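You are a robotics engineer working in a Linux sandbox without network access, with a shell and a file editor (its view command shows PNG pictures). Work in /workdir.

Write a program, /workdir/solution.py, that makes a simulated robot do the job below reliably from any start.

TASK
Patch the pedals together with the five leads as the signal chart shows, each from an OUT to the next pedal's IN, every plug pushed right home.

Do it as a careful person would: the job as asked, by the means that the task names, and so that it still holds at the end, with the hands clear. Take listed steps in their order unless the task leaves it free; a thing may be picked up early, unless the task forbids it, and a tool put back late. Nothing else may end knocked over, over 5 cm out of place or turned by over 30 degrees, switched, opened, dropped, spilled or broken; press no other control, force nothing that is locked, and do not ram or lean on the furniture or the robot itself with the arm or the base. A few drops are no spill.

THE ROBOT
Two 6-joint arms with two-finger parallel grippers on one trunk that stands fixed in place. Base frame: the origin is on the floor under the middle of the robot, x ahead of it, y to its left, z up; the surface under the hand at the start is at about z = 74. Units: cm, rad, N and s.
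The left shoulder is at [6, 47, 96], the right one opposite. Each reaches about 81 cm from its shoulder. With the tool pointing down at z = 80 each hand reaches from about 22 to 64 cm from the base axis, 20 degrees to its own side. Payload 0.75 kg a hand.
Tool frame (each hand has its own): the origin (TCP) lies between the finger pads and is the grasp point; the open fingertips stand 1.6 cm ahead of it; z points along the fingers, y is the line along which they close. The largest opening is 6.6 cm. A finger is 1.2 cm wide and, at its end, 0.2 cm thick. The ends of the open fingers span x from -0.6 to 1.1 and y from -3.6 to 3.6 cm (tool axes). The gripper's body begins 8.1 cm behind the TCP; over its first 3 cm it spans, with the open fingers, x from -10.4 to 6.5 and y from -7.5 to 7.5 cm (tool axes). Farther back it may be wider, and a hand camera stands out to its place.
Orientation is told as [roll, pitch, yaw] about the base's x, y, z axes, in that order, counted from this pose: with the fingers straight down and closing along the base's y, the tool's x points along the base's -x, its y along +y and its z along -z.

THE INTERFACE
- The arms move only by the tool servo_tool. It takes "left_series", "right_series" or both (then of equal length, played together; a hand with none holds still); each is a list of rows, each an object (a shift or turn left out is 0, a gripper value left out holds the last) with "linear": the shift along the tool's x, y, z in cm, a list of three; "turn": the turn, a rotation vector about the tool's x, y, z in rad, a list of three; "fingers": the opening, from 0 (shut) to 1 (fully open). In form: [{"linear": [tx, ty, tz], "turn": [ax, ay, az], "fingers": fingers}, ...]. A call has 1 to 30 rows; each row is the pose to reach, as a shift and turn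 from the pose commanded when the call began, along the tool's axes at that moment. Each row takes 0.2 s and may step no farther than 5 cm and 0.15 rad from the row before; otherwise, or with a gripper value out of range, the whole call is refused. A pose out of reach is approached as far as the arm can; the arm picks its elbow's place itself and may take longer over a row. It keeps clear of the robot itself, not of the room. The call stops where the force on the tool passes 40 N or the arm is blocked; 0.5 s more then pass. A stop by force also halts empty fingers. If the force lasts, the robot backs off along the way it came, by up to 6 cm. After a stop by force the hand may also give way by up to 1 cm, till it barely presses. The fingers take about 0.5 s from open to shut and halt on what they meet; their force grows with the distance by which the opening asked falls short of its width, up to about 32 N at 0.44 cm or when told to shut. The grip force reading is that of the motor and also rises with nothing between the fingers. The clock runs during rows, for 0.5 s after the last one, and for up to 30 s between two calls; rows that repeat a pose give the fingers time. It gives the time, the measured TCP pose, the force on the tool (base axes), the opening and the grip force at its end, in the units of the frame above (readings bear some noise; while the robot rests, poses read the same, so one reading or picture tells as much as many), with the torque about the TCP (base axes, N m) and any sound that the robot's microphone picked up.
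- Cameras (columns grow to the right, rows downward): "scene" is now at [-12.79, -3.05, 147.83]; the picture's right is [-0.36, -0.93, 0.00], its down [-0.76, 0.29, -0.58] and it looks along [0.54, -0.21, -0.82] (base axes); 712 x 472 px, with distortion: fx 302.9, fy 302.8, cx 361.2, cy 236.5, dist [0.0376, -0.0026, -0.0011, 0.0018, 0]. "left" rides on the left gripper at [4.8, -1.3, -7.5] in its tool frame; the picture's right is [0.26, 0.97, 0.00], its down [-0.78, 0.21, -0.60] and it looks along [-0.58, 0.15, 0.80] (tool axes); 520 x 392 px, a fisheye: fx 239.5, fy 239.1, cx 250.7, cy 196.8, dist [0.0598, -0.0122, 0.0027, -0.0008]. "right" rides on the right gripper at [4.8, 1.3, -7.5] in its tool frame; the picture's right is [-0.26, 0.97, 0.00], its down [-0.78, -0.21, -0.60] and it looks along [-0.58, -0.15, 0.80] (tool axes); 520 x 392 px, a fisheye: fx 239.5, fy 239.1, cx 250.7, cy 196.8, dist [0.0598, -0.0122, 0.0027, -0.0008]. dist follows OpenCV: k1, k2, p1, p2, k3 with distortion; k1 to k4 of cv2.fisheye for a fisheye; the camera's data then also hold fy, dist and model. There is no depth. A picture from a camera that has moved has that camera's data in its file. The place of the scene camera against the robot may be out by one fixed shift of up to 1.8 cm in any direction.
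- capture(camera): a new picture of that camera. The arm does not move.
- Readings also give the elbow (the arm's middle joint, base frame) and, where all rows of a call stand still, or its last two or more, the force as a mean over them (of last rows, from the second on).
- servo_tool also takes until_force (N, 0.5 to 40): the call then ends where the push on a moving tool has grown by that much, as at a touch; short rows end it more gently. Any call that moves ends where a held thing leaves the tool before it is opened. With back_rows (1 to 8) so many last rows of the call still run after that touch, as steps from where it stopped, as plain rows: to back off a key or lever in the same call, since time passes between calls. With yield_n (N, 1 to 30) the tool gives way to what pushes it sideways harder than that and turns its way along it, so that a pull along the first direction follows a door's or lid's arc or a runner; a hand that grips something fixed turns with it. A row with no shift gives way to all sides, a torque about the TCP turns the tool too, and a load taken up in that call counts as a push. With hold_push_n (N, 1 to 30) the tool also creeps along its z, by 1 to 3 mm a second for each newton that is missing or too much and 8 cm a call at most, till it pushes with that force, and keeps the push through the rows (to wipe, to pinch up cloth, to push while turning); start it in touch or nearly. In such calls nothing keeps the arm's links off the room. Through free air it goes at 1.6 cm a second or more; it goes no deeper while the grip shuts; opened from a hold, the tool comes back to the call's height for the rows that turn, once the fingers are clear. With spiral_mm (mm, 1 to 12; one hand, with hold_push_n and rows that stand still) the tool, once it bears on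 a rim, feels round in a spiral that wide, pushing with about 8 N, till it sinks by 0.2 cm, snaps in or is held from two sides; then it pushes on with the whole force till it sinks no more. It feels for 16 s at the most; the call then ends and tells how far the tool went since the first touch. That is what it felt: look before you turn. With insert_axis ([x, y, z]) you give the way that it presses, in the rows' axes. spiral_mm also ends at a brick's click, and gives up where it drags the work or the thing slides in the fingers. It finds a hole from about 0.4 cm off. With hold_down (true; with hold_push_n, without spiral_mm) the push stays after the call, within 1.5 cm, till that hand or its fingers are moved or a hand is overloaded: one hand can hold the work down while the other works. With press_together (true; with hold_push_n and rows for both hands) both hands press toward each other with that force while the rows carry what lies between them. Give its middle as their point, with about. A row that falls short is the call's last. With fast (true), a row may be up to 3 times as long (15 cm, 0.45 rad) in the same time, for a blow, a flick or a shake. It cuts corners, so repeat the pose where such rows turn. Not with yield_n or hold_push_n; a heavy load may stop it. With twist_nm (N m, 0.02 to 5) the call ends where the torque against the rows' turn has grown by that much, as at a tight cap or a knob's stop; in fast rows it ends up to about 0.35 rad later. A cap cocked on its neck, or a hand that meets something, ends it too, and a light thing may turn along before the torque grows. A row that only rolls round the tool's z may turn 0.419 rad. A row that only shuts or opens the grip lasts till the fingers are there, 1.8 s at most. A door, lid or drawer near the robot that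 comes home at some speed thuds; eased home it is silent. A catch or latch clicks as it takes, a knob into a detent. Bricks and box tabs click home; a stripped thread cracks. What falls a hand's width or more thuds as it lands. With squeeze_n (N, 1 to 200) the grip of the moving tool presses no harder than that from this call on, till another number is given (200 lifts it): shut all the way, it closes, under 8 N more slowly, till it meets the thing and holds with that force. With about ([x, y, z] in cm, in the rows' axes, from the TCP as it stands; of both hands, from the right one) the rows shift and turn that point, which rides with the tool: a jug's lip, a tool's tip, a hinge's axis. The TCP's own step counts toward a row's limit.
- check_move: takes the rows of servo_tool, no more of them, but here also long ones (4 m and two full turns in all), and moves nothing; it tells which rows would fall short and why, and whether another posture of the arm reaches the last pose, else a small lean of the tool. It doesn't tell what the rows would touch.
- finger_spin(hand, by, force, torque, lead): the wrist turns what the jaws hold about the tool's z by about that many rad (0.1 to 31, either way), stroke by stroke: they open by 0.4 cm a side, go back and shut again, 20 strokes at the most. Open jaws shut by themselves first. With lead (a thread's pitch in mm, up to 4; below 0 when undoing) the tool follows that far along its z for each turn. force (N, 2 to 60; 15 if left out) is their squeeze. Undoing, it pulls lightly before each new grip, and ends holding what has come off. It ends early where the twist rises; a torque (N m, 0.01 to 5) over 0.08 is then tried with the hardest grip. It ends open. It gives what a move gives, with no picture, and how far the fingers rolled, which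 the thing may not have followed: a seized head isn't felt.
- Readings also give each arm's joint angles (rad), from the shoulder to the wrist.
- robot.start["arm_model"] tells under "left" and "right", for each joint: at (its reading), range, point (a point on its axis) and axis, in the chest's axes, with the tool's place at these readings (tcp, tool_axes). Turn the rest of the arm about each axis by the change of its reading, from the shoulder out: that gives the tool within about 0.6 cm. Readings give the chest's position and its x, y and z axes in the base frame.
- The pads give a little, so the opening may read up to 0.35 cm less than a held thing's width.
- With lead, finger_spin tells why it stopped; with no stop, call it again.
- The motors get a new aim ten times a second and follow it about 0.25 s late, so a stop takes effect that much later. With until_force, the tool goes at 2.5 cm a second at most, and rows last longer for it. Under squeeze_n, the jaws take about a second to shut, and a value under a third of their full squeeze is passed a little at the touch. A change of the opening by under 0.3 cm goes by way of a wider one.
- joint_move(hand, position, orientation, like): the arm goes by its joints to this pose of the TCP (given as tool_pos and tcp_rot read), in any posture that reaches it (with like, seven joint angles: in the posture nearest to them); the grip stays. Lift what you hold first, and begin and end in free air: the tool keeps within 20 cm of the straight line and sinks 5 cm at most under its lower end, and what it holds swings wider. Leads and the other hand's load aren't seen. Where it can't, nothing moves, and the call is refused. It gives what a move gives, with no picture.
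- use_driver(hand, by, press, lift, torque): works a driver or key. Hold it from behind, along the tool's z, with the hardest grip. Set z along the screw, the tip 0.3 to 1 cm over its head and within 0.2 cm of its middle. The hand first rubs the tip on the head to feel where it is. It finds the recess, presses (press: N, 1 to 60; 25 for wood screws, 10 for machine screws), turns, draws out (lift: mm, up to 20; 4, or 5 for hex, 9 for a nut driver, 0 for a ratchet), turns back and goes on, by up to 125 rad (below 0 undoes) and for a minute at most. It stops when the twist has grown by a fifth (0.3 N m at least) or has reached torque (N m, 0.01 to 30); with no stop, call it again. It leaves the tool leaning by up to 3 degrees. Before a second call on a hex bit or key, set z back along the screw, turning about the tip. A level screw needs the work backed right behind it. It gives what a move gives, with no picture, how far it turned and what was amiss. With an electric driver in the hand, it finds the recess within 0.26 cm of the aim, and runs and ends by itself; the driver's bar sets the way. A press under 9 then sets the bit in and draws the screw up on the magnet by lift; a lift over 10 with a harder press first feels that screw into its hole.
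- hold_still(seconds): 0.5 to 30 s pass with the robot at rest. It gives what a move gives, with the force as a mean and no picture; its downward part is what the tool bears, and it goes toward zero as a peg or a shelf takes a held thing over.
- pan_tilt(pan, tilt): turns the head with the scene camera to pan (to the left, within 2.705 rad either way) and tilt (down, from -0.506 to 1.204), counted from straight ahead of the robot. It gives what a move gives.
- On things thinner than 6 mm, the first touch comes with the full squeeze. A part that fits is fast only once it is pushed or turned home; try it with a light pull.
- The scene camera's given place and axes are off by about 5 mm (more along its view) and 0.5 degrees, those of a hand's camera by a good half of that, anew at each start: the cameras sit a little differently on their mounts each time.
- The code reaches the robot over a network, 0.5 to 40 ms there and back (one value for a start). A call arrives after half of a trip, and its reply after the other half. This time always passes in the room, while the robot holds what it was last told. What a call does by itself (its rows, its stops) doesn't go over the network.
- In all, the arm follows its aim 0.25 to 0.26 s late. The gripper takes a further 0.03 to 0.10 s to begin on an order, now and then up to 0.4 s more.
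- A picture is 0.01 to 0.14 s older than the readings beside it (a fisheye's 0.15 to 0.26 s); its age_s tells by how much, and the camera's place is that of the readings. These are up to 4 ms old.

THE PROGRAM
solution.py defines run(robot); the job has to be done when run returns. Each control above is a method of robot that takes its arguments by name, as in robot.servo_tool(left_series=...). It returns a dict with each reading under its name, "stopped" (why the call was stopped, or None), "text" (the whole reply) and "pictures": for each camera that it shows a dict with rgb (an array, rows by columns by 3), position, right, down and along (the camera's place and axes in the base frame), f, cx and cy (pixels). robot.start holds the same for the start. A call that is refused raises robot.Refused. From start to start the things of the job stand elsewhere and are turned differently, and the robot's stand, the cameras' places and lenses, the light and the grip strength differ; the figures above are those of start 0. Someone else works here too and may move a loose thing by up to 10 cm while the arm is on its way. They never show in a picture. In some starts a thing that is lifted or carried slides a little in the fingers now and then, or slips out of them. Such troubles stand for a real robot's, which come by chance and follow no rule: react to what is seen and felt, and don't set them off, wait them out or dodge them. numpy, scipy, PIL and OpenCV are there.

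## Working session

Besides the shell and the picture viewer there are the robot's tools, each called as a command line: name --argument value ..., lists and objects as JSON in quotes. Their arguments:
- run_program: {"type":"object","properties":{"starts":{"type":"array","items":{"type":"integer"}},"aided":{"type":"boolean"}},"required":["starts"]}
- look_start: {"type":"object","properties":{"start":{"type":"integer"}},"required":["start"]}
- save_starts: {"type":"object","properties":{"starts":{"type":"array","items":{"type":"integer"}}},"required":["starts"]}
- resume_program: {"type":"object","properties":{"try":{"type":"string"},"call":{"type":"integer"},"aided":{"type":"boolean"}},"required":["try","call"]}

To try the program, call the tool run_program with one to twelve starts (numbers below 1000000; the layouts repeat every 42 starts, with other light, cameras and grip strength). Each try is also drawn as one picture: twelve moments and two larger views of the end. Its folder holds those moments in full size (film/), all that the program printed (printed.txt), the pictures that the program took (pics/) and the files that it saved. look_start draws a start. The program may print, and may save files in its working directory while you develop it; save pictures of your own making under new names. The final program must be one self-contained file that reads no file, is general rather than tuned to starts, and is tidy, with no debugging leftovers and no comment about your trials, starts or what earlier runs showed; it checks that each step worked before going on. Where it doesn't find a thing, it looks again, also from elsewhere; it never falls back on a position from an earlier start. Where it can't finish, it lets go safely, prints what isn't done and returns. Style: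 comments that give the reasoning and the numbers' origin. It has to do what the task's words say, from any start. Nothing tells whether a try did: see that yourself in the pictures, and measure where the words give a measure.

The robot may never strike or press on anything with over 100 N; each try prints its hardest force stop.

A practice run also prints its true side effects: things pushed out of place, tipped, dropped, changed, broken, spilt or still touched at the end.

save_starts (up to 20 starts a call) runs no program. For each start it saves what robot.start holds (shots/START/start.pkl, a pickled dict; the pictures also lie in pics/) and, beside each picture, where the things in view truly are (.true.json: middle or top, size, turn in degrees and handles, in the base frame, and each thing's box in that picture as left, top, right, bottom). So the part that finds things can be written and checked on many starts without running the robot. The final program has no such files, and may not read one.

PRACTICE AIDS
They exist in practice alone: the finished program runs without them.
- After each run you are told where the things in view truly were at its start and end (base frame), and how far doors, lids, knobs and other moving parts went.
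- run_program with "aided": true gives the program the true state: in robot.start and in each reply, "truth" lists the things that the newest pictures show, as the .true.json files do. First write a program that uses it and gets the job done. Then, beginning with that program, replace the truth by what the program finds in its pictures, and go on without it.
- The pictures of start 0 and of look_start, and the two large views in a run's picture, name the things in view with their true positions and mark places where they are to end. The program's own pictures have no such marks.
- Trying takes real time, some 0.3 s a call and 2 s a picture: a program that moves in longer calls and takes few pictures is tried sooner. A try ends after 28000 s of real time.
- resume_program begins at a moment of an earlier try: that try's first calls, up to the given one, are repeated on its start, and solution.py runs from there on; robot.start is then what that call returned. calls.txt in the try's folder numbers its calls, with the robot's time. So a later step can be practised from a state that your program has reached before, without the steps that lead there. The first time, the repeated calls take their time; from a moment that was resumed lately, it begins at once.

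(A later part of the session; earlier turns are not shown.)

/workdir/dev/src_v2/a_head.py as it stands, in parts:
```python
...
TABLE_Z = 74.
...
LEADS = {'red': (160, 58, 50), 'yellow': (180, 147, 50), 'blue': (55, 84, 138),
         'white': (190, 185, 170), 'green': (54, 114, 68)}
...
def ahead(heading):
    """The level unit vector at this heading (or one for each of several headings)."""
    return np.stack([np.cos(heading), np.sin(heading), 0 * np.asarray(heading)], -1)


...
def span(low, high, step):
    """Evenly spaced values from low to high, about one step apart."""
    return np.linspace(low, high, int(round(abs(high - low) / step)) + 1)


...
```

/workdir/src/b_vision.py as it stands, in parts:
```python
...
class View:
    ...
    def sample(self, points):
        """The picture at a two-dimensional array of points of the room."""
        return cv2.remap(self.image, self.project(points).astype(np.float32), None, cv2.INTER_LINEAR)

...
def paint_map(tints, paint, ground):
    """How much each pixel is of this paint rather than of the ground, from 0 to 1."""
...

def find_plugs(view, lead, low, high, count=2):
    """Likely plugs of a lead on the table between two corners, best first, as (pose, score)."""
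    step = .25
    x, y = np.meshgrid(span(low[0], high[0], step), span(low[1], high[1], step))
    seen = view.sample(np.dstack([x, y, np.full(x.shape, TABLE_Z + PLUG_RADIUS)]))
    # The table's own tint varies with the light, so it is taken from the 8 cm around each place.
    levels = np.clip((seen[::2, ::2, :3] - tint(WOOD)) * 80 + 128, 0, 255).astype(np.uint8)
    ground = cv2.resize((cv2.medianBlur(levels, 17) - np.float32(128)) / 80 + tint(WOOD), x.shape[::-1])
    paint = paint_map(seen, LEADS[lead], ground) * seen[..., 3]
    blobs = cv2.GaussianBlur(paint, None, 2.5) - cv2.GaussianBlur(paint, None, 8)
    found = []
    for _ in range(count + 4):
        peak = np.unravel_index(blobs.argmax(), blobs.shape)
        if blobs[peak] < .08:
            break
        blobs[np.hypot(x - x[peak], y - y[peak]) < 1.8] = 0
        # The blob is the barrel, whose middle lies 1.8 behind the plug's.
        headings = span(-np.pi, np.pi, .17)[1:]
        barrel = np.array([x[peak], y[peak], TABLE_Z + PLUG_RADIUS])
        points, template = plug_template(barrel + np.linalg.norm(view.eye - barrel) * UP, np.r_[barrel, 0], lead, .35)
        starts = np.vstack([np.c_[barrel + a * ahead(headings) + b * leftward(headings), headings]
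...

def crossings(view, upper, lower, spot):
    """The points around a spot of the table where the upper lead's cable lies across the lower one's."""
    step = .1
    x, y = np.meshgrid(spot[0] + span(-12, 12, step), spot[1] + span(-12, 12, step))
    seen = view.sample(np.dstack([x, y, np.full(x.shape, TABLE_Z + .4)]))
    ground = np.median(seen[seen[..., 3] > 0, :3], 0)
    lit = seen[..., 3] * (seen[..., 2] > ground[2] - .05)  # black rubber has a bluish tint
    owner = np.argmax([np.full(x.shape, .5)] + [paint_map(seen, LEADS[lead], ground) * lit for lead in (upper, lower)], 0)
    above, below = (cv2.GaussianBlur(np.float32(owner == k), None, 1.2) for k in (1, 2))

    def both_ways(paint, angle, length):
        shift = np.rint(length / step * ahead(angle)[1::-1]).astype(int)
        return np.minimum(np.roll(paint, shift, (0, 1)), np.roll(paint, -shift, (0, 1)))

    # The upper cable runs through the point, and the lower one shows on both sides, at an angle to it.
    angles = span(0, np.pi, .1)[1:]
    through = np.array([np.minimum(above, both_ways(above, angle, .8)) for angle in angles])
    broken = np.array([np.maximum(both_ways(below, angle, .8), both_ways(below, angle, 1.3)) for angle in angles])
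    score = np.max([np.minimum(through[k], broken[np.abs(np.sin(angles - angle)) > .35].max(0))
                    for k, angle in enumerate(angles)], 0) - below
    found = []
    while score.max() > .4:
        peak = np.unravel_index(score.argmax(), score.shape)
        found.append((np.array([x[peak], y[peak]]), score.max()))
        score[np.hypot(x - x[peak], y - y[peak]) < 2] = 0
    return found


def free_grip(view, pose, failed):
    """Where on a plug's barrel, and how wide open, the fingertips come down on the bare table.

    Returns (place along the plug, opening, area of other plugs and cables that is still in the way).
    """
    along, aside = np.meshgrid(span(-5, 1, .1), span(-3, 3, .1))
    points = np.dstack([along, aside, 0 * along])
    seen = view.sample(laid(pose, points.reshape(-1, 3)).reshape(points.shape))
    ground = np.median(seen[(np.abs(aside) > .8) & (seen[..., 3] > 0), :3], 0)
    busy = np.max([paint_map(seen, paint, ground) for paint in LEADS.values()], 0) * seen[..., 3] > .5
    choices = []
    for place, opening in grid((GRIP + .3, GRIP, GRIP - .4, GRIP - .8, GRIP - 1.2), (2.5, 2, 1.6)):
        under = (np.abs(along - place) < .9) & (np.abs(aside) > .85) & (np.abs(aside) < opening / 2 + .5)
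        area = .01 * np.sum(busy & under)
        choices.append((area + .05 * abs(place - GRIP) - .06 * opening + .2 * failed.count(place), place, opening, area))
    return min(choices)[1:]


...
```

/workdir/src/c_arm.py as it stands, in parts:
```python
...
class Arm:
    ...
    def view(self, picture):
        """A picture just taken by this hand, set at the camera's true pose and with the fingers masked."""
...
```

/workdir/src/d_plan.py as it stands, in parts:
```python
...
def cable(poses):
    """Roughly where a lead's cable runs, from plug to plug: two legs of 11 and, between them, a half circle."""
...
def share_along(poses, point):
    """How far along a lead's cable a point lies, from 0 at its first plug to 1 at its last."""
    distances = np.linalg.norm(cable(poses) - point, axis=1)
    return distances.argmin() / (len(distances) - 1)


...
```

```bash
cd /workdir && cat src/e_job.py
```

```text
# ---------------------------------------------------------------- the job

class Grip:
    """A plug in a hand: its middle and its axis in tool axes, and the tool's pitch against that axis."""

    def __init__(self, arm, lead, pose, pitch):
        place, axes = arm.pose()
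        self.arm, self.lead, self.pitch = arm, lead, pitch
        self.middle, self.axis = (pose[:3] - place) @ axes, ahead(pose[3]) @ axes

    @property
    def tip(self):
        return self.middle + TIP * self.axis

    def pose(self):
        place, axes = self.arm.pose()
        axis = axes @ self.axis
        return np.r_[place + axes @ self.middle, np.arctan2(axis[1], axis[0])]

    def tool_for(self, pose, roll=0.):
        """The tool's pose that puts the plug level at this pose."""
        axes = attitude(self.pitch, pose[3], roll)
        axes = turned(np.cross(axes @ self.axis, ahead(pose[3]))) @ axes
        return pose[:3] - axes @ self.middle, axes


class Job:
    def __init__(self, robot):
        self.robot, self.reply = robot, robot.start
        self.arms = [Arm(self, 'left'), Arm(self, 'right')]
        self.head_error, self.ready = 0., False
        self.board, self.links, self.first_sight = None, [], None
        self.grip = None
        self.plugs = {}  # lead: poses of its loose plugs, as last seen
        self.seated = {}  # jack: the lead whose plug was seen in it
        self.misses = []  # (lead, pose, place on the barrel or None if no plug was there) of picks that failed

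    def call(self, name, **arguments):
        reply = getattr(self.robot, name)(**arguments)
        if 'left_tool_pos' in reply:
            self.reply = reply
        return reply

    def look(self, arm, tag=''):
        view = arm.view(self.call('capture', camera=arm.name)['pictures'][arm.name])
        note(tag=tag, eye=view.eye, axes=view.axes, board=self.board.pose, pose=arm.pose(), mask=np.packbits(view.image[..., 3] > 0), grip=self.grip and self.grip.pose())  #D
        return view

    def overview(self):
        view = View(self.call('capture', camera='scene')['pictures']['scene'])
        view.eye[2] -= self.head_error
        note(tag='scene', eye=view.eye, axes=view.axes)  #D
        return view

    def park(self, *arms):
        """Straight up out of the cables, then aside, out of the head camera's view."""
        for arm in arms or self.arms:
            place, axes = arm.pose()
            goal = np.array([33., 44 * arm.side, 100])
            if np.linalg.norm(place - goal) > 4:
                arm.go(goal, attitude(0), via=[(np.r_[place[:2], max(place[2], 90)], axes)], speed=4.5)

    def viewpoint(self, arm, back, left, up, pitch_deg, swing_deg=0, roll_deg=0):
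        place = laid(self.board.pose, np.array([[-back, left, up]]))[0, 0]
        pitch, swing, roll = np.radians([pitch_deg, swing_deg * arm.side, roll_deg * arm.side])
        return place, attitude(pitch, self.board.pose[3] + swing, roll)

    def arm_near(self, left):
        """The arm for a place this far left of the board's middle, with the other one out of its way."""
        near, far = self.arms if laid(self.board.pose, np.array([[-8, left, 0]]))[0, 0, 1] > 0 else self.arms[::-1]
        self.park(far)
        return near

    # ------------------------------------------------------------ getting ready

    def read_room(self):
        for pan, tilt in ((0, .9), (.15, .75), (-.15, .75), (0, 1.05)):
            self.call('pan_tilt', pan=pan, tilt=tilt)
            view = self.overview()
            board, score = find_board(view)
            chain = read_chart(view, board) if score > .5 else None
            if chain:
                # The pedals' known spacing gives the head camera's true height over the table.
                error = board.pose[2] - TABLE_Z - JACK_HEIGHT
                self.head_error += error
                view.eye[2] -= error
                board.pose[2] -= error
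                order = [board.pedals.index(name) for name in chain]
                self.board, self.links = board, [(2 * a + 1, 2 * b) for a, b in zip(order, order[1:])]
                self.first_sight = view, board
                return
        raise Trouble('the pedals and their chart could not be made out')

    def calibrate(self, arm):
        """Find the camera against the fingers, then the arm against the jacks from three sides."""
        for pitch in (0, .3, -.25):
            if pitch:
                arm.go(arm.pose()[0], attitude(pitch))
            views, openings = [], []
            for opening in (1.2, FULL_OPENING):
                arm.fingers(opening)
                views.append(View(self.call('capture', camera=arm.name)['pictures'][arm.name]))
                views[-1].eye, views[-1].axes = arm.mount
                openings.append(arm.get('opening'))
            shift = camera_shift(views, openings)
            if shift is not None:
                arm.camera_shift = shift
                break
        sightings = []
        for back, left, *rest in ((8, 16, 10, 35), (13, 2, 12, 35, -10, -15), (8, 10.5, 4.5, 20, 0, -10)):
            arm.go(*self.viewpoint(arm, back, left * arm.side, *rest), speed=4)
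            view = self.look(arm, 'cal')
            rings = find_jacks(view, self.board, 2.5 if sightings else 6)
            if len(rings) < 2:
                break
            sightings.append((view, np.array([self.board.jack(jack) for jack in rings]),
                              np.array([pixel for pixel, _ in rings.values()])))
            miss = arm.calibrate(sightings)
        self.park(arm)
        if len(sightings) < 3 or miss > 1.5:
            raise Trouble(f'the {arm.name} hand did not see the jacks where the head did')
        say('calibrated', arm.name, np.degrees(arm.joint_error), arm.base_error, arm.camera_shift, miss)  #D

    def prepare(self):
        self.park()
        self.read_room()
        for arm in self.arms:
            self.calibrate(arm)
        before = self.board
        self.find_board_again()
        if np.linalg.norm(self.board.corners() - before.corners(), axis=1).max() > .4:
            raise Trouble('the board moved while the arms were calibrated on it')
        self.ready = True

    # ------------------------------------------------------------ finding things

    def find_board_again(self):
        self.park()
        view = self.overview()
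        for reach in (1.5, 13.5):
            board, score = follow_board(view, self.board, *self.first_sight, reach)
            if score > (.85 if reach < 2 else .6):
                self.board = board
                say('board', round(score, 2), board.pose - self.first_sight[1].pose, truth('pedalboard'))  #D
                return view
        raise Trouble('the board is not to be seen')

    def missed(self, lead, pose):
        """The places on the barrel of the picks that failed on this plug; None where it was not there at all."""
        return [place for name, where, place in self.misses
                if name == lead and np.linalg.norm(where[:3] - pose[:3]) < 2.5]

    def loose_plugs(self, view, low, high):
        """The plugs that this picture shows loose on the table between two corners: {lead: poses}."""
        view.hide(self.board.corners(.3))
        view.hide(grid((0, PLATFORM[1, 0]), (-70, 70), [PLATFORM[1, 2]]))
        for jack in self.seated:
            view.hide(plug_corners(self.board.plug(jack))[0])
        wanted = {lead: 2 - list(self.seated.values()).count(lead) for lead in LEADS}
        found = []
        for lead in filter(wanted.get, LEADS):
            for pose, score in find_plugs(view, lead, low, high):
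                # A cable across a plug spoils its match, so what was seen before counts too.
                score += .12 * any(np.linalg.norm(old[:3] - pose[:3]) < 1 for old in self.plugs.get(lead, ()))
                score -= .25 * self.missed(lead, pose).count(None)
                if all(np.linalg.norm(pose[:3] - self.board.jack(jack)) < 36
                       for jack in self.seated if self.seated[jack] == lead):
                    found.append((score, lead, pose))
        plugs, taken = {}, []
        for score, lead, pose in sorted(found, key=lambda match: -match[0]):
            barrel = pose[:2] - 1.8 * ahead(pose[3])[:2]
            if score > .55 and wanted[lead] and all(np.linalg.norm(barrel - other) > 1.1 for other in taken):
                plugs.setdefault(lead, []).append(pose)
                wanted[lead] -= 1
                taken += list(body(pose))  # its metal could pass for a white plug
                say('  seen', lead, pose, round(score, 2))  #D
            taken.append(barrel)
        return plugs

    def survey(self):
        view = self.find_board_again()
        x, y = self.board.pose[:2]
        self.plugs = self.loose_plugs(view, (PLATFORM[1, 0] - 1, y - 58), (x + BOARD_DEPTH + 2, y + 58))

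    def look_at(self, spot, tag):
        """A picture of a spot of the table from 24 cm, clear of the fingers and if possible from in front."""
        choices = []
        for arm, pitch, roll in itertools.product(self.arms, span(-.45, .15, .2), (0, .2, .4)):
            axes = attitude(pitch, 0, -arm.side * roll)
            place = np.r_[spot, TABLE_Z] - axes @ (arm.mount[0] + (-7, 0, 23))
            cost = arm.strain(place, axes, 54) + self.crowding(place, axes) + 4 * (pitch + .45) ** 2 + 6 * roll ** 2
            choices.append((cost, arm, place, axes))
        _, arm, place, axes = min(choices, key=lambda choice: choice[0])
        self.park(*(other for other in self.arms if other is not arm))
        arm.go(place, axes, speed=4, opening=FULL_OPENING)
        return self.look(arm, tag)

    def search(self, leads, near):
        """Look for a plug of one of these leads with the hands' cameras, beginning at this much to the left."""
        places = grid((7, 17), span(-42, 42, 14))
        for back, left in sorted(places, key=lambda place: abs(place[1] - near) + place[0]):
            arm = self.arm_near(left)
            place, axes = self.viewpoint(arm, back, left, 12, 0)
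            place[0] = max(place[0], PLATFORM[1, 0] + 9)
            arm.go(place, axes, speed=4, opening=FULL_OPENING)
            plugs = self.loose_plugs(self.look(arm, 'search'), place[:2] - (8, 14), place[:2] + (16, 14))
            say('SEARCH', back, left, list(plugs))  #D
            found = {lead: plugs[lead] for lead in leads if lead in plugs}
            if found:
                self.park()
                self.plugs.update(found)
                return
        self.misses.clear()
        raise Trouble(f"no loose {' or '.join(leads)} plug is to be seen")

    def sight_board(self, view, reach, filled=()):
        """Put the board where this hand's picture shows it; returns the jacks that were made out."""
        filled, shown = {*self.seated, *filled}, view.image[..., 3].copy()
        for jack in filled:
            view.hide(plug_corners(self.board.plug(jack))[0])
        jacks = find_jacks(view, self.board, reach, filled)
        view.image[..., 3] = shown
        if jacks:
            before = self.board  #D
            self.board = fit_board(view, self.board, jacks)
            say('  rings', [k for k in jacks if k not in filled], [k for k in jacks if k in filled], 'moved', self.board.pose - before.pose)  #D
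        return jacks

    # ------------------------------------------------------------ taking up and laying down

    def crowding(self, place, axes):
        """A cost for the hand coming near the platform, the board or a seated plug."""
        points = place + HAND @ axes.T
        local, half = self.board.local(points), BOARD_LENGTH / 2
        gaps = [clearance(points, *PLATFORM) - .7,
                clearance(local, (-.3, -half, -5), (BOARD_DEPTH, half, 3.2)),
                clearance(local, (1.2, -half, -5), (BOARD_DEPTH, half, 4.5))]
        gaps += [clearance(local - (0, self.board.offset(jack), 0), (-4.5, -.65, -.65), (0, .65, .65))
                 for jack in self.seated]
        return 8 * np.sum(np.maximum(.7 - np.array(gaps), 0) ** 2)

    def lean_at_plug(self, arm, pose, pitch):
        """The best roll for gripping a plug on the table at this pitch: (cost, roll)."""
        def cost(roll):
            axes = attitude(pitch, pose[3], roll)
            place = grip_place(pose, axes)
            return arm.strain(place, axes, 53) + self.crowding(place, axes) + 60 * roll ** 2

        return min((cost(roll), roll) for roll in (0, .15, -.15, .3, -.3))

    def lean_at_jack(self, arm, jack, pitch):
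        """The best roll at a jack: (cost, roll). Rolling toward its own shoulder spares the arm's reach."""
        def cost(roll):
            axes = attitude(pitch, self.board.pose[3], roll)
            return arm.strain(grip_place(self.board.plug(jack), axes), axes, 50) + 10 * roll ** 2

        return min((cost(roll), roll) for roll in -arm.side * np.radians((0, 10, 20, 30)))

    def choose(self, *leans):
        """The arm and pitch that suit all of some places best: (cost, arm, pitch, a roll for each place)."""
        choices = []
        for arm, pitch in itertools.product(self.arms, np.radians((-17, -10, -3, 4, 11, 18, 25, 32))):
            costs, rolls = zip(*(lean(arm, where, pitch) for lean, where in leans))
            choices.append((sum(costs) + 25 * (pitch - .3) ** 2, arm, pitch, *rolls))
        say('choose', [(float(round(c[0], 1)), c[1].name, np.degrees(c[2:]).round()) for c in sorted(choices, key=lambda c: c[0])[:1]])  #D
        return min(choices, key=lambda choice: choice[0])

    def take_hold(self, arm, lead, pose, pitch):
        """Shut the fingers on the plug between them, and see where along it they hold."""
        arm.fingers(0)
        if not arm.holding():
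            raise Trouble(f"the fingers shut to {arm.get('opening')} cm on the {lead} plug")
        place, axes = arm.pose()
        axis = np.cross(axes[:, 1], UP)  # the pads have squared the plug
        pose = np.r_[pose[:3], np.arctan2(axis[1], axis[0])]
        pose[:3] -= leftward(pose[3]) * ((pose[:3] - place) @ axes[:, 1]) / (leftward(pose[3]) @ axes[:, 1])
        view = self.look(arm, 'held ' + lead)
        change, score = match_bent(view, lead, pose, grid(span(-.8, .8, .2), [0], [0], [0], [0]), (.1, .06, 0, .015, 0))
        say('  held', arm.get('opening'), change, round(score, 2), 'nod', match_bent(view, lead, pose, change, (.1, .06, 0, .015, .03))[0][4].round(2), truth(lead + ' plug'))  #D
        if score < .4:
            raise Trouble(f'what the fingers hold does not look like the {lead} plug')
        pose[:3] += change[0] * ahead(pose[3]) + change[1] * leftward(pose[3])
        self.grip = Grip(arm, lead, pose, pitch)

    def pick(self, arm, lead, pose, pitch, roll):
        """Grip a plug that lies on the table. Returns whether it lay flat and free, as a true grip needs."""
        def over(height, opening=3., along=GRIP):
            axes = attitude(pitch, pose[3], roll)
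            return grip_place(pose, axes, opening, along) + height * UP, axes

        failed = self.missed(lead, pose)
        self.misses.append((lead, pose, None))
        place, axes = over(7.5)
        arm.go(place, axes, via=[(np.r_[place[:2], 90], axes)], speed=4, opening=3)
        pose, score = match_plug(self.look(arm, 'hover ' + lead), lead, pose, 2.4, .3, .3, .12)
        say('  hover', pose, round(score, 2))  #D
        if score < .5:
            raise Trouble(f'the {lead} plug is not where it seemed to be')
        self.misses[-1] = lead, pose, np.nan
        # Shut fingers slip past any cable that hangs over the plug, and push it aside as they open.
        arm.play([arm.command] * 3, .1)
        arm.go(*over(1.7), via=[over(6)], speed=2)
        arm.fingers(3)
        view = self.look(arm, 'low ' + lead)
        pose, score = match_plug(view, lead, pose, .8, .15, .25, .1)
        if score < .45:
            raise Trouble(f'the {lead} plug moved as the fingers came near')
        along, opening, in_the_way = free_grip(view, pose, failed)
        say('  low', pose, round(score, 2), 'grip', along, opening, round(in_the_way, 2))  #D
        self.misses[-1] = lead, pose, along
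        arm.go(*over(1.5, opening, along), opening=opening, speed=.5)
        # The table is felt as the hand staying behind. Where it is not expected, a small lag may be mere friction.
        usual = min(arm.touches, default=.4)
        for height in np.r_[1, np.arange(usual + .4, -1, -.3)]:
            place, axes = over(height, opening, along)
            arm.go(place, axes, speed=.4, free=False)
            lag = arm.pose()[0][2] - place[2]
            if lag > (.17 if arm.touches and height + lag < usual + .2 else .45):
                break
        arm.relax()
        height += arm.pose()[0][2] - place[2]
        say('  touch %.2f usual %.2f' % (height, usual))  #D
        if height > usual + .9:
            raise Trouble(f'something kept the fingers from the {lead} plug')
        self.take_hold(arm, lead, pose, pitch)
        self.misses.pop()
        arm.touches.append(height)
        return height < usual + .35

    def carry(self, *move, **options):
        self.grip.arm.go(*move, **options)
        if not self.grip.arm.holding():
            raise Trouble(f'the {self.grip.lead} plug slipped out of the fingers')

    def way_out(self, height):
        """Poses that bring the held plug from where it is to this height, in front of the board."""
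        (place, axes), via = self.grip.arm.pose(), []
        if self.seated and self.board.local(place)[0] > -18:
            # Backward first, so that the shaft comes out from under whatever hangs over it.
            for length in (4.5, 2.5):
                back = place + .7 * UP - length * (axes @ self.grip.axis)
                if self.crowding(back, axes) <= self.crowding(place, axes):
                    via, place = [(place + .7 * UP, axes), (back, axes)], back
                    break
        via.append((np.r_[place[:2], max(height, place[2])], axes))
        beyond = self.board.local(place)[0] + 8
        return via + [(via[-1][0] - beyond * ahead(self.board.pose[3]), axes)] * int(beyond > 0)

    def lay_down(self, jack):
        """Lay the held plug on a free spot of the table, toward its jack, to be gripped afresh."""
        grip, board, now = self.grip, self.board, self.grip.pose()
        others = [(outline(poses), 3.5) for lead, poses in self.plugs.items() if lead != grip.lead]
        others += [(outline([board.plug(end) for end in link]), 4) for link in self.links
                   if all(end in self.seated for end in link)]
        tied = [board.offset(end) for end, lead in self.seated.items() if lead == grip.lead]
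        spots = []
        for depth, left in grid(span(-16, -8, 2), board.local(now[:3])[1] + span(-18, 18, 1.5)):
            pose = np.r_[laid(board.pose, np.array([[depth, left, 0]]))[0, 0, :2], TABLE_Z + PLUG_RADIUS, board.pose[3]]
            cost = .003 * (left - board.offset(jack)) ** 2 + .003 * np.sum((pose[:2] - now[:2]) ** 2)
            for end in tied:
                pose[3] += splay(left - end)
                cost += .3 * max(abs(abs(left - end) - 11) - 3, 0) ** 2
            spots.append((cost + sum(hindrance(points, pose, room) for points, room in others), pose))
        spots.sort(key=lambda spot: spot[0])
        leans = [(self.lean_at_plug(grip.arm, pose, grip.pitch), cost, pose) for cost, pose in spots[:40]]
        (_, roll), _, pose = min(leans, key=lambda lean: lean[0][0] + lean[1])
        place, axes = grip.tool_for(pose, roll)
        say('LAY DOWN', grip.lead, pose)  #D
        self.carry(place + 1.2 * UP, axes, via=self.way_out(83) + [(np.r_[place[:2], 83], axes)], speed=2)
        grip.arm.go(place + .2 * UP, axes, speed=.5, free=False)

    def let_go(self, arm):
        arm.fingers(2.5)
        self.grip = None

    # ------------------------------------------------------------ plugging in

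    def look_past(self, tag):
        """A picture by the hand that holds a plug, with that plug masked, after seeing that it has not slid."""
        grip = self.grip
        view, pose = self.look(grip.arm, tag + ' ' + grip.lead), grip.pose()
        stayed, slid = (match_bent(view, grip.lead, pose, starts, (.1, .06, 0, .015, .03)) for starts in
                        (np.zeros(5), grid(span(-1.6, 1.6, .2), [0], [0], [0], span(-.3, .3, .1))))
        change, score = slid if slid[1] > stayed[1] + .1 else stayed  # the pedals behind it give chance matches
        say('  in hand', change, round(score, 2))  #D
        if score < .33 or abs(change[0]) > .8 or abs(change[4]) > .2:
            raise Trouble(f'the {grip.lead} plug has slid in the fingers')
        if abs(change[0]) > .25:
            grip.middle = grip.middle + change[0] * grip.axis
        for corners in plug_corners(grip.pose()):
            view.hide(corners)
        return view

    def before(self, jack, roll, gap, left=0., up=0.):
        """The tool's pose with the held plug's tip this far from a jack, and so much to its left and above it."""
        pose = self.board.plug(jack, -gap)
        return self.grip.tool_for(pose + np.r_[left * leftward(pose[3]) + up * UP, 0], roll)

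    def push(self, jack, roll, left=0., up=0.):
        """Push along the jack's axis, harder by steps while the plug stalls; returns the depth reached.

        The jack's spring gives at about 10 N and the loose board at little more, so no more is used than it takes.
        """
        grip, arm, way = self.grip, self.grip.arm, ahead(self.board.pose[3])

        def depth_now():
            return (grip.pose()[:3] - self.board.jack(jack)) @ way + TIP

        force, depth, snapped = 0., depth_now(), False
        for _ in range(30):
            step = .15 if snapped else .4 if force or depth < .6 else .6
            place, axes = self.before(jack, roll, -depth - step, left, up)
            reply = arm.press(place, axes, way, force, axes @ grip.tip)
            gain, depth = depth_now() - depth, depth_now()
            say('  push %.0f depth %.2f' % (force, depth), 'off', self.board.local(arm.pose()[0] - place + self.board.pose[:3])[1:], 'rot', np.degrees(turn_of(arm.pose()[1] @ axes.T)).round(1), np.round(arm.get('force')), 'TRUE', true_miss(grip.lead, self.board.offset(jack)))  #D
            if snapped or depth > HOME_DEPTH + .7 or not arm.holding():
                break
            snapped = 'snap' in reply['text']  # one more step then presses it right home
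            # The joints' friction alone reads up to 30 N, so a stop on force only counts as a stall.
            if (gain < .15 or reply['stopped']) and not snapped:
                if force >= (4 if depth < 1 else 18):
                    break
                force += 2
        arm.relax()
        return depth

    def insert(self, jack, roll):
        """Carry the held plug to its jack, find the jack from above and from close by, and push it in."""
        arm = self.grip.arm
        # Lined up, the ring is half behind a finger; it shows between the two from a little aside.
        aside = .8 * (arm.mount[0] + arm.camera_shift)[1]
        high = self.before(jack, roll, 4, aside, 4.5)
        self.carry(*high, via=self.way_out(high[0][2]), speed=2)
        if not self.sight_board(self.look_past('high'), 2.5):
            raise Trouble('the jacks are no longer where they were')
        via = [self.before(jack, roll, 4.5, aside, up) for up in (3, 0)]
        # The jack takes a plug that is 0.2 off. The picture tells the height least well, so that is varied first.
        for left, up in ((0, 0), (0, .25), (0, -.25), (.25, 0), (-.25, 0)):
            self.carry(*self.before(jack, roll, 3.5, aside), via=via, speed=1.2)
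            if jack not in self.sight_board(self.look_past('stage'), .8):
                say('  TARGET RING NOT SEEN')  #D
            for gap in (2, 1.1, .5):
                self.carry(*self.before(jack, roll, gap, left, up), speed=.6)
            say('  aim', left, up, self.board.local(self.grip.pose()[:3] + TIP * ahead(self.grip.pose()[3])) - (0, self.board.offset(jack), 0), 'TRUE', true_miss(self.grip.lead, self.board.offset(jack)))  #D
            if self.push(jack, roll, left, up) > 1.2:
                return
            say('RIM')  #D
            via = [self.before(jack, roll, 2, left, up), self.before(jack, roll, 4.5, aside)]
        self.carry(*via[-1], via=via[:1], speed=1.2)
        raise Trouble(f'the {self.grip.lead} plug does not find {self.board.name(jack)}')

    def depth_of(self, arm, lead, jack, roll):
        """How deep a plug sits in a jack, as seen from above, or None if it is not there."""
        axes = attitude(.3, self.board.pose[3], roll)
        for back, up in ((1.5, 7), (4, 8), (-1, 9)):
            place = grip_place(self.board.plug(jack, HOME_DEPTH - back), axes) + up * UP
            now, now_axes = arm.pose()
            arm.go(place, axes, via=[(now + max(place[2] - 2 - now[2], 0) * UP, now_axes)], speed=2.5)
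            view = self.look(arm, 'seat ' + lead)
            if self.sight_board(view, 1.5, [jack]):
                change, score = match_bent(view, lead, self.board.plug(jack), grid(span(-2.6, .4, .2), [0], [0], [0], [0]),
                                           (.1, .05, 0, .02, 0), front=.1)
                say('  seat', jack, change, round(score, 2), 'TRUE', true_miss(lead, self.board.offset(jack)))  #D
                if score > .5 and abs(change[1]) < .5:
                    return HOME_DEPTH + change[0]
        return None

    def make_sure(self, arm, lead, jack, pitch, roll):
        """See that a plug sits right home; if it stands out, grip it where it is and push again."""
        self.seated.pop(jack, None)
        for _ in range(4):
            depth = self.depth_of(arm, lead, jack, roll)
            if depth is None:
                raise Trouble(f'the {lead} plug is not in {self.board.name(jack)}')
            if depth > HOME_DEPTH - .15:
                self.seated[jack] = lead
                return
            say('NOT HOME', lead, jack, depth)  #D
            pose = self.board.plug(jack, depth)
            axes = attitude(pitch, pose[3], roll)
            place = grip_place(pose, axes, along=GRIP - .5)
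            arm.go(place, axes, via=[(place + 5 * UP, axes)], speed=1.2, opening=2.5)
            self.take_hold(arm, lead, pose, pitch)
            self.push(jack, roll)
            self.let_go(arm)
        self.seated[jack] = lead
        raise Trouble(f'the {lead} plug does not go home in {self.board.name(jack)}')

    def plug_in(self, lead, pose, jack):
        """Put a loose plug into a jack. One that is awkward to reach is only moved to a better place."""
        cost, arm, pitch, first_roll, roll = self.choose((self.lean_at_plug, pose), (self.lean_at_jack, jack))
        easier = self.choose((self.lean_at_plug, pose)) if cost > 12 else None
        moving = easier is not None and easier[0] + self.choose((self.lean_at_jack, jack))[0] < cost - 8
        if moving:
            _, arm, pitch, first_roll = easier
        try:
            if not self.pick(arm, lead, pose, pitch, first_roll) or moving:
                raise Trouble(f'the {lead} plug lay awkwardly')
            self.insert(jack, roll)
        except Trouble:
            if self.grip and arm.holding():
                self.lay_down(jack)
            raise
        finally:
            self.let_go(arm)
        self.make_sure(arm, lead, jack, pitch, roll)
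        say('RESULT', lead, jack)  #D

    def step(self):
        """Put in the second plug of a lead that is half done, or else begin another lead."""
        self.survey()
        for link in self.links:
            for jack, other in (link, link[::-1]):
                if jack not in self.seated and other in self.seated:
                    lead = self.seated[other]
                    if lead not in self.plugs:
                        self.search([lead], (self.board.offset(jack) + self.board.offset(other)) / 2)
                    return self.plug_in(lead, self.plugs[lead][0], jack)
        if not self.plugs:
            self.search([lead for lead in LEADS if lead not in self.seated.values()], 0)
        done = [link for link in self.links if link[0] in self.seated]
        self.plug_in(*plan(self.board, self.links, done, self.plugs,
                           lambda lead, pose: 2 * len(self.missed(lead, pose))))

    def inspect(self):
        """Look at every plug once more, since later work may have pulled at its lead."""
        self.find_board_again()
        for jack, lead in sorted(self.seated.items()):
            arm = self.arm_near(self.board.offset(jack))
            self.make_sure(arm, lead, jack, .3, self.lean_at_jack(arm, jack, .3)[1])
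        self.park()

    def work(self):
        troubles = []
        while len(troubles) < 14:
            try:
                if not self.ready:
                    self.prepare()
                elif len(self.seated) < 2 * len(self.links):
                    self.step()
                else:
                    self.inspect()
                    print('All five leads are patched, and every plug was seen right home.')
                    print(len(troubles), 'troubles')  #D
                    return
            except (Trouble, self.robot.Refused) as trouble:
                troubles.append(trouble)
                say('TROUBLE', trouble)  #D
        for arm in self.arms:
            with contextlib.suppress(Trouble, self.robot.Refused):
                self.let_go(arm)
                self.park(arm)
        empty = [self.board.name(jack) for link in self.links for jack in link if jack not in self.seated]
        print(f"Not done: {troubles[-1]}. Jacks without their plug: {', '.join(empty) if self.links else 'all'}.")


def run(robot):
    Job(robot).work()
```

```bash
cd /workdir && cat dev/e2.py dev/e3.py dev/harness.py dev/lib.py dev/t_cross.py dev/t_white.py dev/t_plan.py
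```

```text
def run(robot):
    J=Job(robot);J.prepare();J.survey()
    P={k:sorted(v,key=lambda p:-p[1]) for k,v in J.plugs.items()}
    G=sorted((np.linalg.norm(outline(P[a])[:,None]-outline(P[b]),axis=-1).min()-.01*np.sum(np.linalg.norm(outline(P[a])[:,None]-outline(P[b]),axis=-1)<2),a,b) for a,b in itertools.combinations(P,2))
    say('REP gaps',[(round(float(g),1),a,b) for g,a,b in G[:4]])
    _,a,b=G[0]
    if P[a][0][1]+P[a][-1][1]>P[b][0][1]+P[b][-1][1]: a,b=b,a   # a is the right one
    lead,other,away=a,b,-1
    pose=P[lead][-1] if OUTER else P[lead][0]
    _,arm,pitch,roll=J.choose((J.lean_at_plug,pose))
    J.pick(arm,lead,pose,pitch,roll);g=J.grip
    def rep(tag,pic=True):
        if pic: J.overview()
        say('REP',tag,*[l[0]+' %.1f %.1f %.1f h%d t%d |'%tuple(t) for l in (lead,other) for t in truth(l+' plug') or []])
    def at(p):
        return min(((arm.strain(*g.tool_for(p,r),54)+5*r*r,g.tool_for(p,r)) for r in -arm.side*np.radians((0,10,20,30,40,50))),key=lambda c:c[0])[1]
    p=g.pose();rep('start')
    for z in (90,100,107):
        J.carry(*at(np.r_[p[:2],z,p[3]]),speed=2);rep('up%d'%z)
    h=J.board.pose[3];q=np.r_[36,p[1]+away*12,107,h]
    J.carry(*at(q),speed=2);rep('aside')
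    q[2]=85;J.carry(*at(q),speed=2);rep('down')
    q+=(5,away*8*(1 if OUTER else -1),-9.5,0);J.carry(*at(q),speed=2);J.let_go(arm);J.park();rep('end')
OUTER=True
def run(robot):
    J=Job(robot);J.prepare();J.survey();P=J.plugs
    for a,b in itertools.combinations(P,2):
        A,B=outline(P[a]),outline(P[b]);D=np.linalg.norm(A[:,None]-B,axis=-1)
        if D.min()<2.5:
            near=np.vstack([A[D.min(1)<2.5],B[D.min(0)<2.5]]);spot=(near.min(0)+near.max(0))/2
            say('REP',a,b,round(D.min(),1),spot)
            J.look_at(spot,'cross %s %s'%(a,b));note(plugs=P,spot=spot)
    J.park()

import pickle as _pk, time as _tm, traceback as _tb
np.set_printoptions(suppress=True,linewidth=300,precision=2)
_LOG=[];_F=[]
def say(*a):
    if not _F:_F.append(open('say.txt','w'))
    print(len(_LOG)-1,*a,file=_F[0],flush=True)
def note(**k): _LOG[-1][2].setdefault('notes',[]).append(_pk.loads(_pk.dumps(k)))
def truth(name):
    for n,k,o in _LOG[::-1]:
        P=[x for x in o.get('truth') or [] if x['name']==name]
        if P: return [(*x['centre'],x.get('yaw',0)+90,x.get('tilt') or 0) for x in P]
def true_miss(lead,y):
    B=truth('pedalboard')[0];a=np.radians(B[3]);J=np.r_[B[:2],78.6]-6*ahead(a)+y*leftward(a)
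    P=min(truth(lead+' plug') or [(0,0,0,0,0)],key=lambda x:np.linalg.norm(x[:3]-J+2*ahead(a)));h=wrapped(2*(np.radians(P[3])-a))/2
    tip=P[:3]+3.5*ahead(a+h)+3.5*UP*np.radians(P[4]-90)*TS;d=tip-J
    return 'd %.2f l %.2f v %.2f yaw %.0f tilt %d'%(d@ahead(a),d@leftward(a),d[2],np.degrees(h),P[4])
TS=-1
def _pack(o):
    o=dict(o)
    if o.get('pictures'): o['pictures']={c:{**{k:v for k,v in p.items() if k!='rgb'},'png':cv2.imencode('.png',p['rgb'])[1]} for c,p in o['pictures'].items()}
    return o
class _Spy:
    def __init__(s,r): s.r=r;s.start=r.start;s.Refused=r.Refused;_LOG.append(('start',{},_pack(r.start)))
    def __getattr__(s,n):
        def f(**k):
            o=getattr(s.r,n)(**k);_LOG.append((n,k,_pack(o)))
            x=[l for l in o['text'].split('\n') if not l.startswith(('left','right','chest','head','time','stops so'))]
            if x and n!='capture': say('     |',' | '.join(x)[:240])
            return o
        return f
_run=run
def run(robot):
    try:_run(_Spy(robot))
    except Exception: say(_tb.format_exc());raise
    finally:_pk.dump(_LOG,open('log.pkl','wb'))
import glob,sys,pickle,json,time
sys.path.insert(0,'/workdir/dev')
for f in sorted(glob.glob('/workdir/src/*.py')): exec(compile(open(f).read(),f,'exec'))
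from mont import mont
from data import load
np.set_printoptions(linewidth=220,suppress=True,precision=2)
def true_board(T):
    pb=next((x for x in T if x['name']=='pedalboard'),None)
    if pb is None: return None
    a=np.radians(pb['yaw']+90);c=np.array(pb['centre'])-6*ahead(a);return np.r_[c[:2],78.6,a]
def true_plugs(T,lead): return [np.r_[x['centre'],np.radians(x['yaw']+90)] for x in T if x['name']==lead+' plug']
def shot(s,c):
    st=pickle.load(open(f'/workdir/shots/{s}/start.pkl','rb'))
    return st['pictures'][c],json.load(open(glob.glob(f'/workdir/shots/{s}/pics/*{c}.true.json')[0]))['things'],st
say=lambda *a:None
class FakeJob:pass
def unpack(o):
    for p in (o.get('pictures') or {}).values():
        if 'png' in p: p['rgb']=cv2.imdecode(p.pop('png'),1)
    return o
def to_frame(tb,b,q):
    "true pose -> frame in which the board stands at b"
    l=Board(tb,None).local(q[:3]);return np.r_[laid(b,l[None])[0,0],q[3]-tb[3]+b[3]]
def replay(run,i):
    "a Job with calibrated arms as at call i"
    L=pickle.load(open(f'/workdir/runs/{run}/log.pkl','rb'))
    class R: start=unpack(L[0][2])
    J=Job(R)
    import re
    for l in open(f'/workdir/runs/{run}/say.txt'):
        if ' calibrated ' in l and int(l.split()[0])<=i:
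            a=J.arms[0 if 'left' in l else 1];v=[np.array(x.split(),float) for x in re.findall(r'\[(.*?)\]',l)]
            a.joint_error,a.base_error,a.camera_shift=np.radians(v[0]),v[1],v[2]
    J.reply=next(o for n,k,o in L[i::-1] if 'left_tool_pos' in o)
    return J,L
def noted(L,i):
    o=unpack(L[i][2]);p=list(o['pictures'].values())[0];v=View(p);n=o['notes'][0];v.eye,v.axes=n['eye'],n['axes']
    if 'mask' in n: v.image[...,3]=np.unpackbits(n['mask']).reshape(v.image.shape[:2])
    return v,n
def strip(run,idx,out='tmp/a.png',cols=3,scale=.9,crop=None):
    L=pickle.load(open(f'/workdir/runs/{run}/log.pkl','rb'));ims=[];lab=[]
    for i in idx:
        if L[i][0]!='capture': continue
        v,n=noted(L,i);im=v.lens['rgb'][...,::-1].copy()
        if n['tag']=='scene': im=cv2.resize(im[180:311,270:444],(520,392),interpolation=cv2.INTER_CUBIC)
        ims.append(im);lab.append(f"{i} {n['tag']}")
    mont(ims,out,cols,scale,crop,labels=lab)
exec(open('/workdir/dev/lib.py').read())
ims=[];lab=[]
for r in sorted(glob.glob('runs/019*')):
    L=pickle.load(open(r+'/log.pkl','rb'))
    for i,(n,k,o) in enumerate(L):
        if n=='capture' and o.get('notes') and o['notes'][0]['tag'].startswith('cross'):
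            v,N=noted(L,i);M=o['notes'][1];a,b=N['tag'].split()[1:];c=M['spot'];S=.075
            x,y=np.meshgrid(span(c[0]+12,c[0]-12,S),span(c[1]+11,c[1]-11,S),indexing='ij')
            pts=np.dstack([x,y,np.full(x.shape,74.4)]);px=v.project(pts).astype(np.float32)
            im=cv2.remap(v.lens['rgb'][...,::-1].copy(),px,None,cv2.INTER_CUBIC);im[v.sample(pts)[...,3]<.5]//=3
            P=lambda p:(int((c[1]+11-p[1])/S),int((c[0]+12-p[0])/S))
            for l in (a,b):
                for p in outline(M['plugs'][l]): cv2.circle(im,P(p),1,(255,0,255),-1)
            if 'crossings' in globals():
                for (top,low) in ((a,b),(b,a)):
                    for p,s in crossings(v,top,low,c): cv2.circle(im,P(p),9,(0,255,0),1);cv2.putText(im,'%s %.2f'%(top[0],s),(P(p)[0]+10,P(p)[1]),0,.45,(0,255,0),1)
            ims.append(im);lab.append(f"{int(r[14:])%42} {a} {b}")
mont(ims,'tmp/a.png',5,1,None,labels=lab)
exec(open('/workdir/dev/lib.py').read())
ims=[]
for r,i in (('019_start86',28),('019_start88',33),('019_start146',28)):
    L=pickle.load(open(f'runs/{r}/log.pkl','rb'));v,N=noted(L,i)
    b,_=find_board(v);v.hide(b.corners(.3));v.hide(grid((0,18),(-70,70),[83]))
    for p,s in find_plugs(v,'white',(17,-58),(62,58)): print(r,p,round(s,2))
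    x,y=np.meshgrid(span(52,18,.1),span(10,-30,.1),indexing='ij');pts=np.dstack([x,y,np.full(x.shape,74.65)])
    ims.append(cv2.remap(v.lens['rgb'][...,::-1].copy(),v.project(pts).astype(np.float32),None,cv2.INTER_CUBIC))
mont(ims,'tmp/b.png',3)
exec(open('dev/lib.py').read())
names=list(PEDALS);order=[0,2,1,3,5,4];links=[(2*a+1,2*b) for a,b in zip(order,order[1:])]
out=[];say=lambda *a:out.append(a)
for s in map(int,sys.argv[1:] or range(42)):
    pic,T,st=shot(s,'scene');TT=T
    tb=true_board(T)
    if tb is None or any(len(true_plugs(T,l))<2 for l in LEADS): print(s,'truth incomplete');continue
    class R: start=st
    J=Job(R);J.board=Board(tb,names);J.links=links
    plugs={l:[np.r_[p[:2],74.65,wrapped(2*p[3])/2] for p in true_plugs(T,l)] for l in LEADS};done=[];txt=''
    for k in range(5):
        out.clear();lead,pose,jack=plan(J.board,links,done,plugs,lambda *a:0)
        if k==0: txt+='%4.1f '%out[0][1]
        link=next(l for l in links if jack in l);other=[p for p in plugs[lead] if p is not pose][0]
        c1=J.choose((J.lean_at_plug,pose),(J.lean_at_jack,jack));J.seated[jack]=lead
        land=landing(J.board,jack,other);j2=sum(link)-jack
        c2=J.choose((J.lean_at_plug,land),(J.lean_at_jack,j2));J.seated[j2]=lead
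        txt+='| %s %2d d%3d %4.1f %4.1f '%(lead[0],jack,J.board.local(other[:3])[1]-J.board.offset(jack),c1[0],c2[0])
        done.append(link);del plugs[lead]
    print('%2d x%2d'%(s,tb[0]),txt,flush=True)
```

```bash
cd /workdir && python3 - <<'E'
import re
p='src/b_vision.py';s=open(p).read()
old=s[s.index('def crossings('):s.index('def free_grip(')]
new='''def crossings(view, leads, spot):
    """Where two leads' cables lie across each other around a spot of the table: [(upper, lower, point)]."""
    step = .1
    x, y = np.meshgrid(spot[0] + span(-12, 12, step), spot[1] + span(-12, 12, step))
    seen = view.sample(np.dstack([x, y, np.full(x.shape, TABLE_Z + .4)]))
    ground = np.median(seen[seen[..., 3] > 0, :3], 0)
    lit = seen[..., 3] * (seen[..., 2] > ground[2] - .05)  # black rubber has a bluish tint
    owner = np.argmax([np.full(x.shape, .5)] + [paint_map(seen, LEADS[lead], ground) * lit for lead in leads], 0)
    paints = [cv2.GaussianBlur(np.float32(owner == k), None, 1.2) for k in (1, 2)]

    def both_ways(paint, angle, length):
        shift = np.rint(length / step * ahead(angle)[1::-1]).astype(int)
        return np.minimum(np.roll(paint, shift, (0, 1)), np.roll(paint, -shift, (0, 1)))

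    # The upper cable runs through the point, and the lower one shows on both sides, at an angle to it.
    angles, scores = span(0, np.pi, .1)[1:], []
    for above, below in (paints, paints[::-1]):
        through = [np.minimum(above, both_ways(above, angle, .8)) for angle in angles]
        broken = np.array([np.maximum(both_ways(below, angle, .8), both_ways(below, angle, 1.3)) for angle in angles])
        scores.append(np.max([np.minimum(through[k], broken[np.abs(np.sin(angles - angle)) > .35].max(0))
                              for k, angle in enumerate(angles)], 0) - below)
    scores, found = np.array(scores), []
    while scores.max() > .5:
        upper, *peak = np.unravel_index(scores.argmax(), scores.shape)
        point = np.array([x[tuple(peak)], y[tuple(peak)]])
        found.append((leads[upper], leads[1 - upper], point))
        distance = np.hypot(x - point[0], y - point[1])
        scores[upper, distance < 2] = scores[1 - upper, distance < 1] = 0
    return found


'''
s=s.replace(old,new)
s=s.replace("def find_plugs(view, lead, low, high, count=2):","def find_plugs(view, lead, low, high):")
s=s.replace("    for _ in range(count + 4):\n","    for _ in range(16 if lead == 'white' else 6):  # the metal of all ten plugs passes for white\n")
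open(p,'w').write(s)
p='dev/t_cross.py';s=open(p).read()
s=s.replace("""                for (top,low) in ((a,b),(b,a)):
                    for p,s in crossings(v,top,low,c): cv2.circle(im,P(p),9,(0,255,0),1);cv2.putText(im,'%s %.2f'%(top[0],s),(P(p)[0]+10,P(p)[1]),0,.45,(0,255,0),1)
""","""                for top,low,p in crossings(v,(a,b),c):
                    d=[np.linalg.norm(cable(M['plugs'][l])-p,axis=1).min() for l in (top,low)];u=[share_along(M['plugs'][l],p) for l in (top,low)]
                    print(r,top,low,np.round(d,1),np.round(u,2))
                    cv2.circle(im,P(p),9,(0,255,0),1);cv2.putText(im,top[0],(P(p)[0]+10,P(p)[1]),0,.6,(0,255,0),1)
""")
open(p,'w').write(s)
E
python3 dev/t_cross.py; python3 dev/t_white.py
```

```text
runs/019_start143 blue white [0.5 0.4] [0.95 0.21]
runs/019_start143 white blue [0.5 0.3] [0.53 0.68]
runs/019_start146 white blue [5.6 0.2] [0.05 1.  ]
runs/019_start151 blue white [0.4 0.8] [0.82 0.21]
runs/019_start151 red yellow [0.4 0.7] [0.87 0.53]
runs/019_start73 blue white [2.9 0.4] [0.32 0.95]
runs/019_start73 blue yellow [1.  0.5] [0.68 0.45]
runs/019_start73 blue yellow [0.3 1.1] [0.84 0.26]
runs/019_start85 white blue [0.3 0.3] [0.92 0.84]
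runs/019_start85 white blue [0.1 1.4] [0.34 0.55]
runs/019_start85 blue white [0.3 0.2] [0.39 0.63]
runs/019_start85 white blue [10.7  5.7] [1. 0.]
runs/019_start86 blue white [0.8 7.3] [0.08 0.05]
runs/019_start88 white blue [4.8 0.4] [0.03 0.79]
runs/019_start90 green white [0.2 0.4] [0.92 0.74]
runs/019_start90 white green [0.3 0.7] [0.39 0.68]
runs/019_start91 white blue [0.5 0.4] [0.76 0.29]
runs/019_start91 white blue [0.2 0.1] [0.18 0.58]
runs/019_start91 white blue [0.4 0.4] [0.95 0.79]
runs/019_start91 blue white [0.8 0.4] [0.5  0.29]
runs/019_start91 white blue [12.1  5.4] [1. 0.]
runs/019_start95 white blue [0.3 0.3] [0.11 0.82]
runs/019_start95 white blue [0.7 0.3] [0.37 0.34]
runs/019_start95 white blue [0.4 0.8] [0.63 0.53]
runs/019_start95 white blue [0.6 1.9] [0.45 0.42]
runs/019_start96 yellow blue [0.5 0.5] [0.89 0.21]
runs/019_start96 yellow blue [0.5 1.1] [0.63 0.55]
019_start86 [43.89 -5.97 74.65 -0.61] 0.87
019_start86 [41.93 -9.2  74.65 -0.52] 0.87
019_start86 [38.82  9.2  74.65  0.3 ] 0.66
019_start86 [40.11  4.18 74.65  0.31] 0.65
019_start86 [ 61.51 -54.54  74.65  -3.16] 0.64
019_start86 [ 63.23 -54.76  74.65   0.22] 0.59
019_start86 [36.52 16.04 74.65 -2.72] 0.59
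019_start86 [34.8  20.97 74.65 -2.73] 0.59
019_start86 [38.34  9.   74.65 -2.81] 0.56
019_start86 [39.41  3.9  74.65 -2.78] 0.55
019_start86 [33.75 27.32 74.65  2.62] 0.55
019_start86 [35.57 32.24 74.65  2.63] 0.55
019_start86 [36.57 21.7  74.65  0.4 ] 0.46
019_start86 [38.22 16.8  74.65  0.43] 0.46
019_start86 [37.21 31.31 74.65 -0.54] 0.43
019_start88 [ 32.96 -16.06  74.65  -0.51] 0.89
019_start88 [ 30.91 -20.24  74.65  -0.47] 0.87
019_start88 [ 29.04 -19.24  74.65   2.67] 0.67
019_start88 [32.61 -3.37 74.65  0.22] 0.66
019_start88 [36.01 21.21 74.65 -2.94] 0.66
019_start88 [36.76 15.96 74.65 -2.95] 0.65
019_start88 [35.54 -7.87 74.65  0.3 ] 0.65
019_start88 [36.91 15.99 74.65  0.18] 0.62
019_start88 [33.13  6.73 74.65 -3.04] 0.62
019_start88 [32.76 11.98 74.65 -3.03] 0.61
019_start88 [37.05 21.42 74.65  0.18] 0.57
019_start88 [33.59  6.77 74.65  0.09] 0.56
019_start88 [32.47 -3.46 74.65 -2.92] 0.55
019_start88 [35.09 -8.1  74.65 -2.8 ] 0.51
019_start88 [34.37 12.17 74.65  0.11] 0.49
019_start88 [ 42.59 -34.47  74.65  -2.54] 0.47
019_start88 [ 43.2  -34.05  74.65   0.56] 0.44
019_start146 [ 44.06 -12.03  74.65  -0.9 ] 0.85
019_start146 [45.47 -8.33 74.65 -0.3 ] 0.81
019_start146 [43.73 33.43 74.65 -2.65] 0.64
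019_start146 [41.5  38.13 74.65 -2.65] 0.64
019_start146 [41.47  2.56 74.65  0.04] 0.61
019_start146 [45.99 19.06 74.65  0.05] 0.61
019_start146 [45.85 24.28 74.65  3.19] 0.61
019_start146 [45.95 19.05 74.65  3.2 ] 0.6
019_start146 [45.74 24.21 74.65  0.02] 0.59
019_start146 [ 35.6  -18.    74.65   0.03] 0.59
019_start146 [ 35.5  -23.35  74.65   0.03] 0.59
019_start146 [43.81 33.54 74.65  0.48] 0.57
019_start146 [37.47 -5.89 74.65  2.88] 0.55
019_start146 [ 35.18 -18.    74.65   3.16] 0.55
019_start146 [42.41 38.62 74.65  0.49] 0.54
019_start146 [42.   -2.07 74.65  0.06] 0.54
019_start146 [ 35.3  -23.32  74.65   3.14] 0.54
019_start146 [40.46 -2.29 74.65 -3.  ] 0.48
019_start146 [40.3   2.52 74.65 -3.09] 0.48
```

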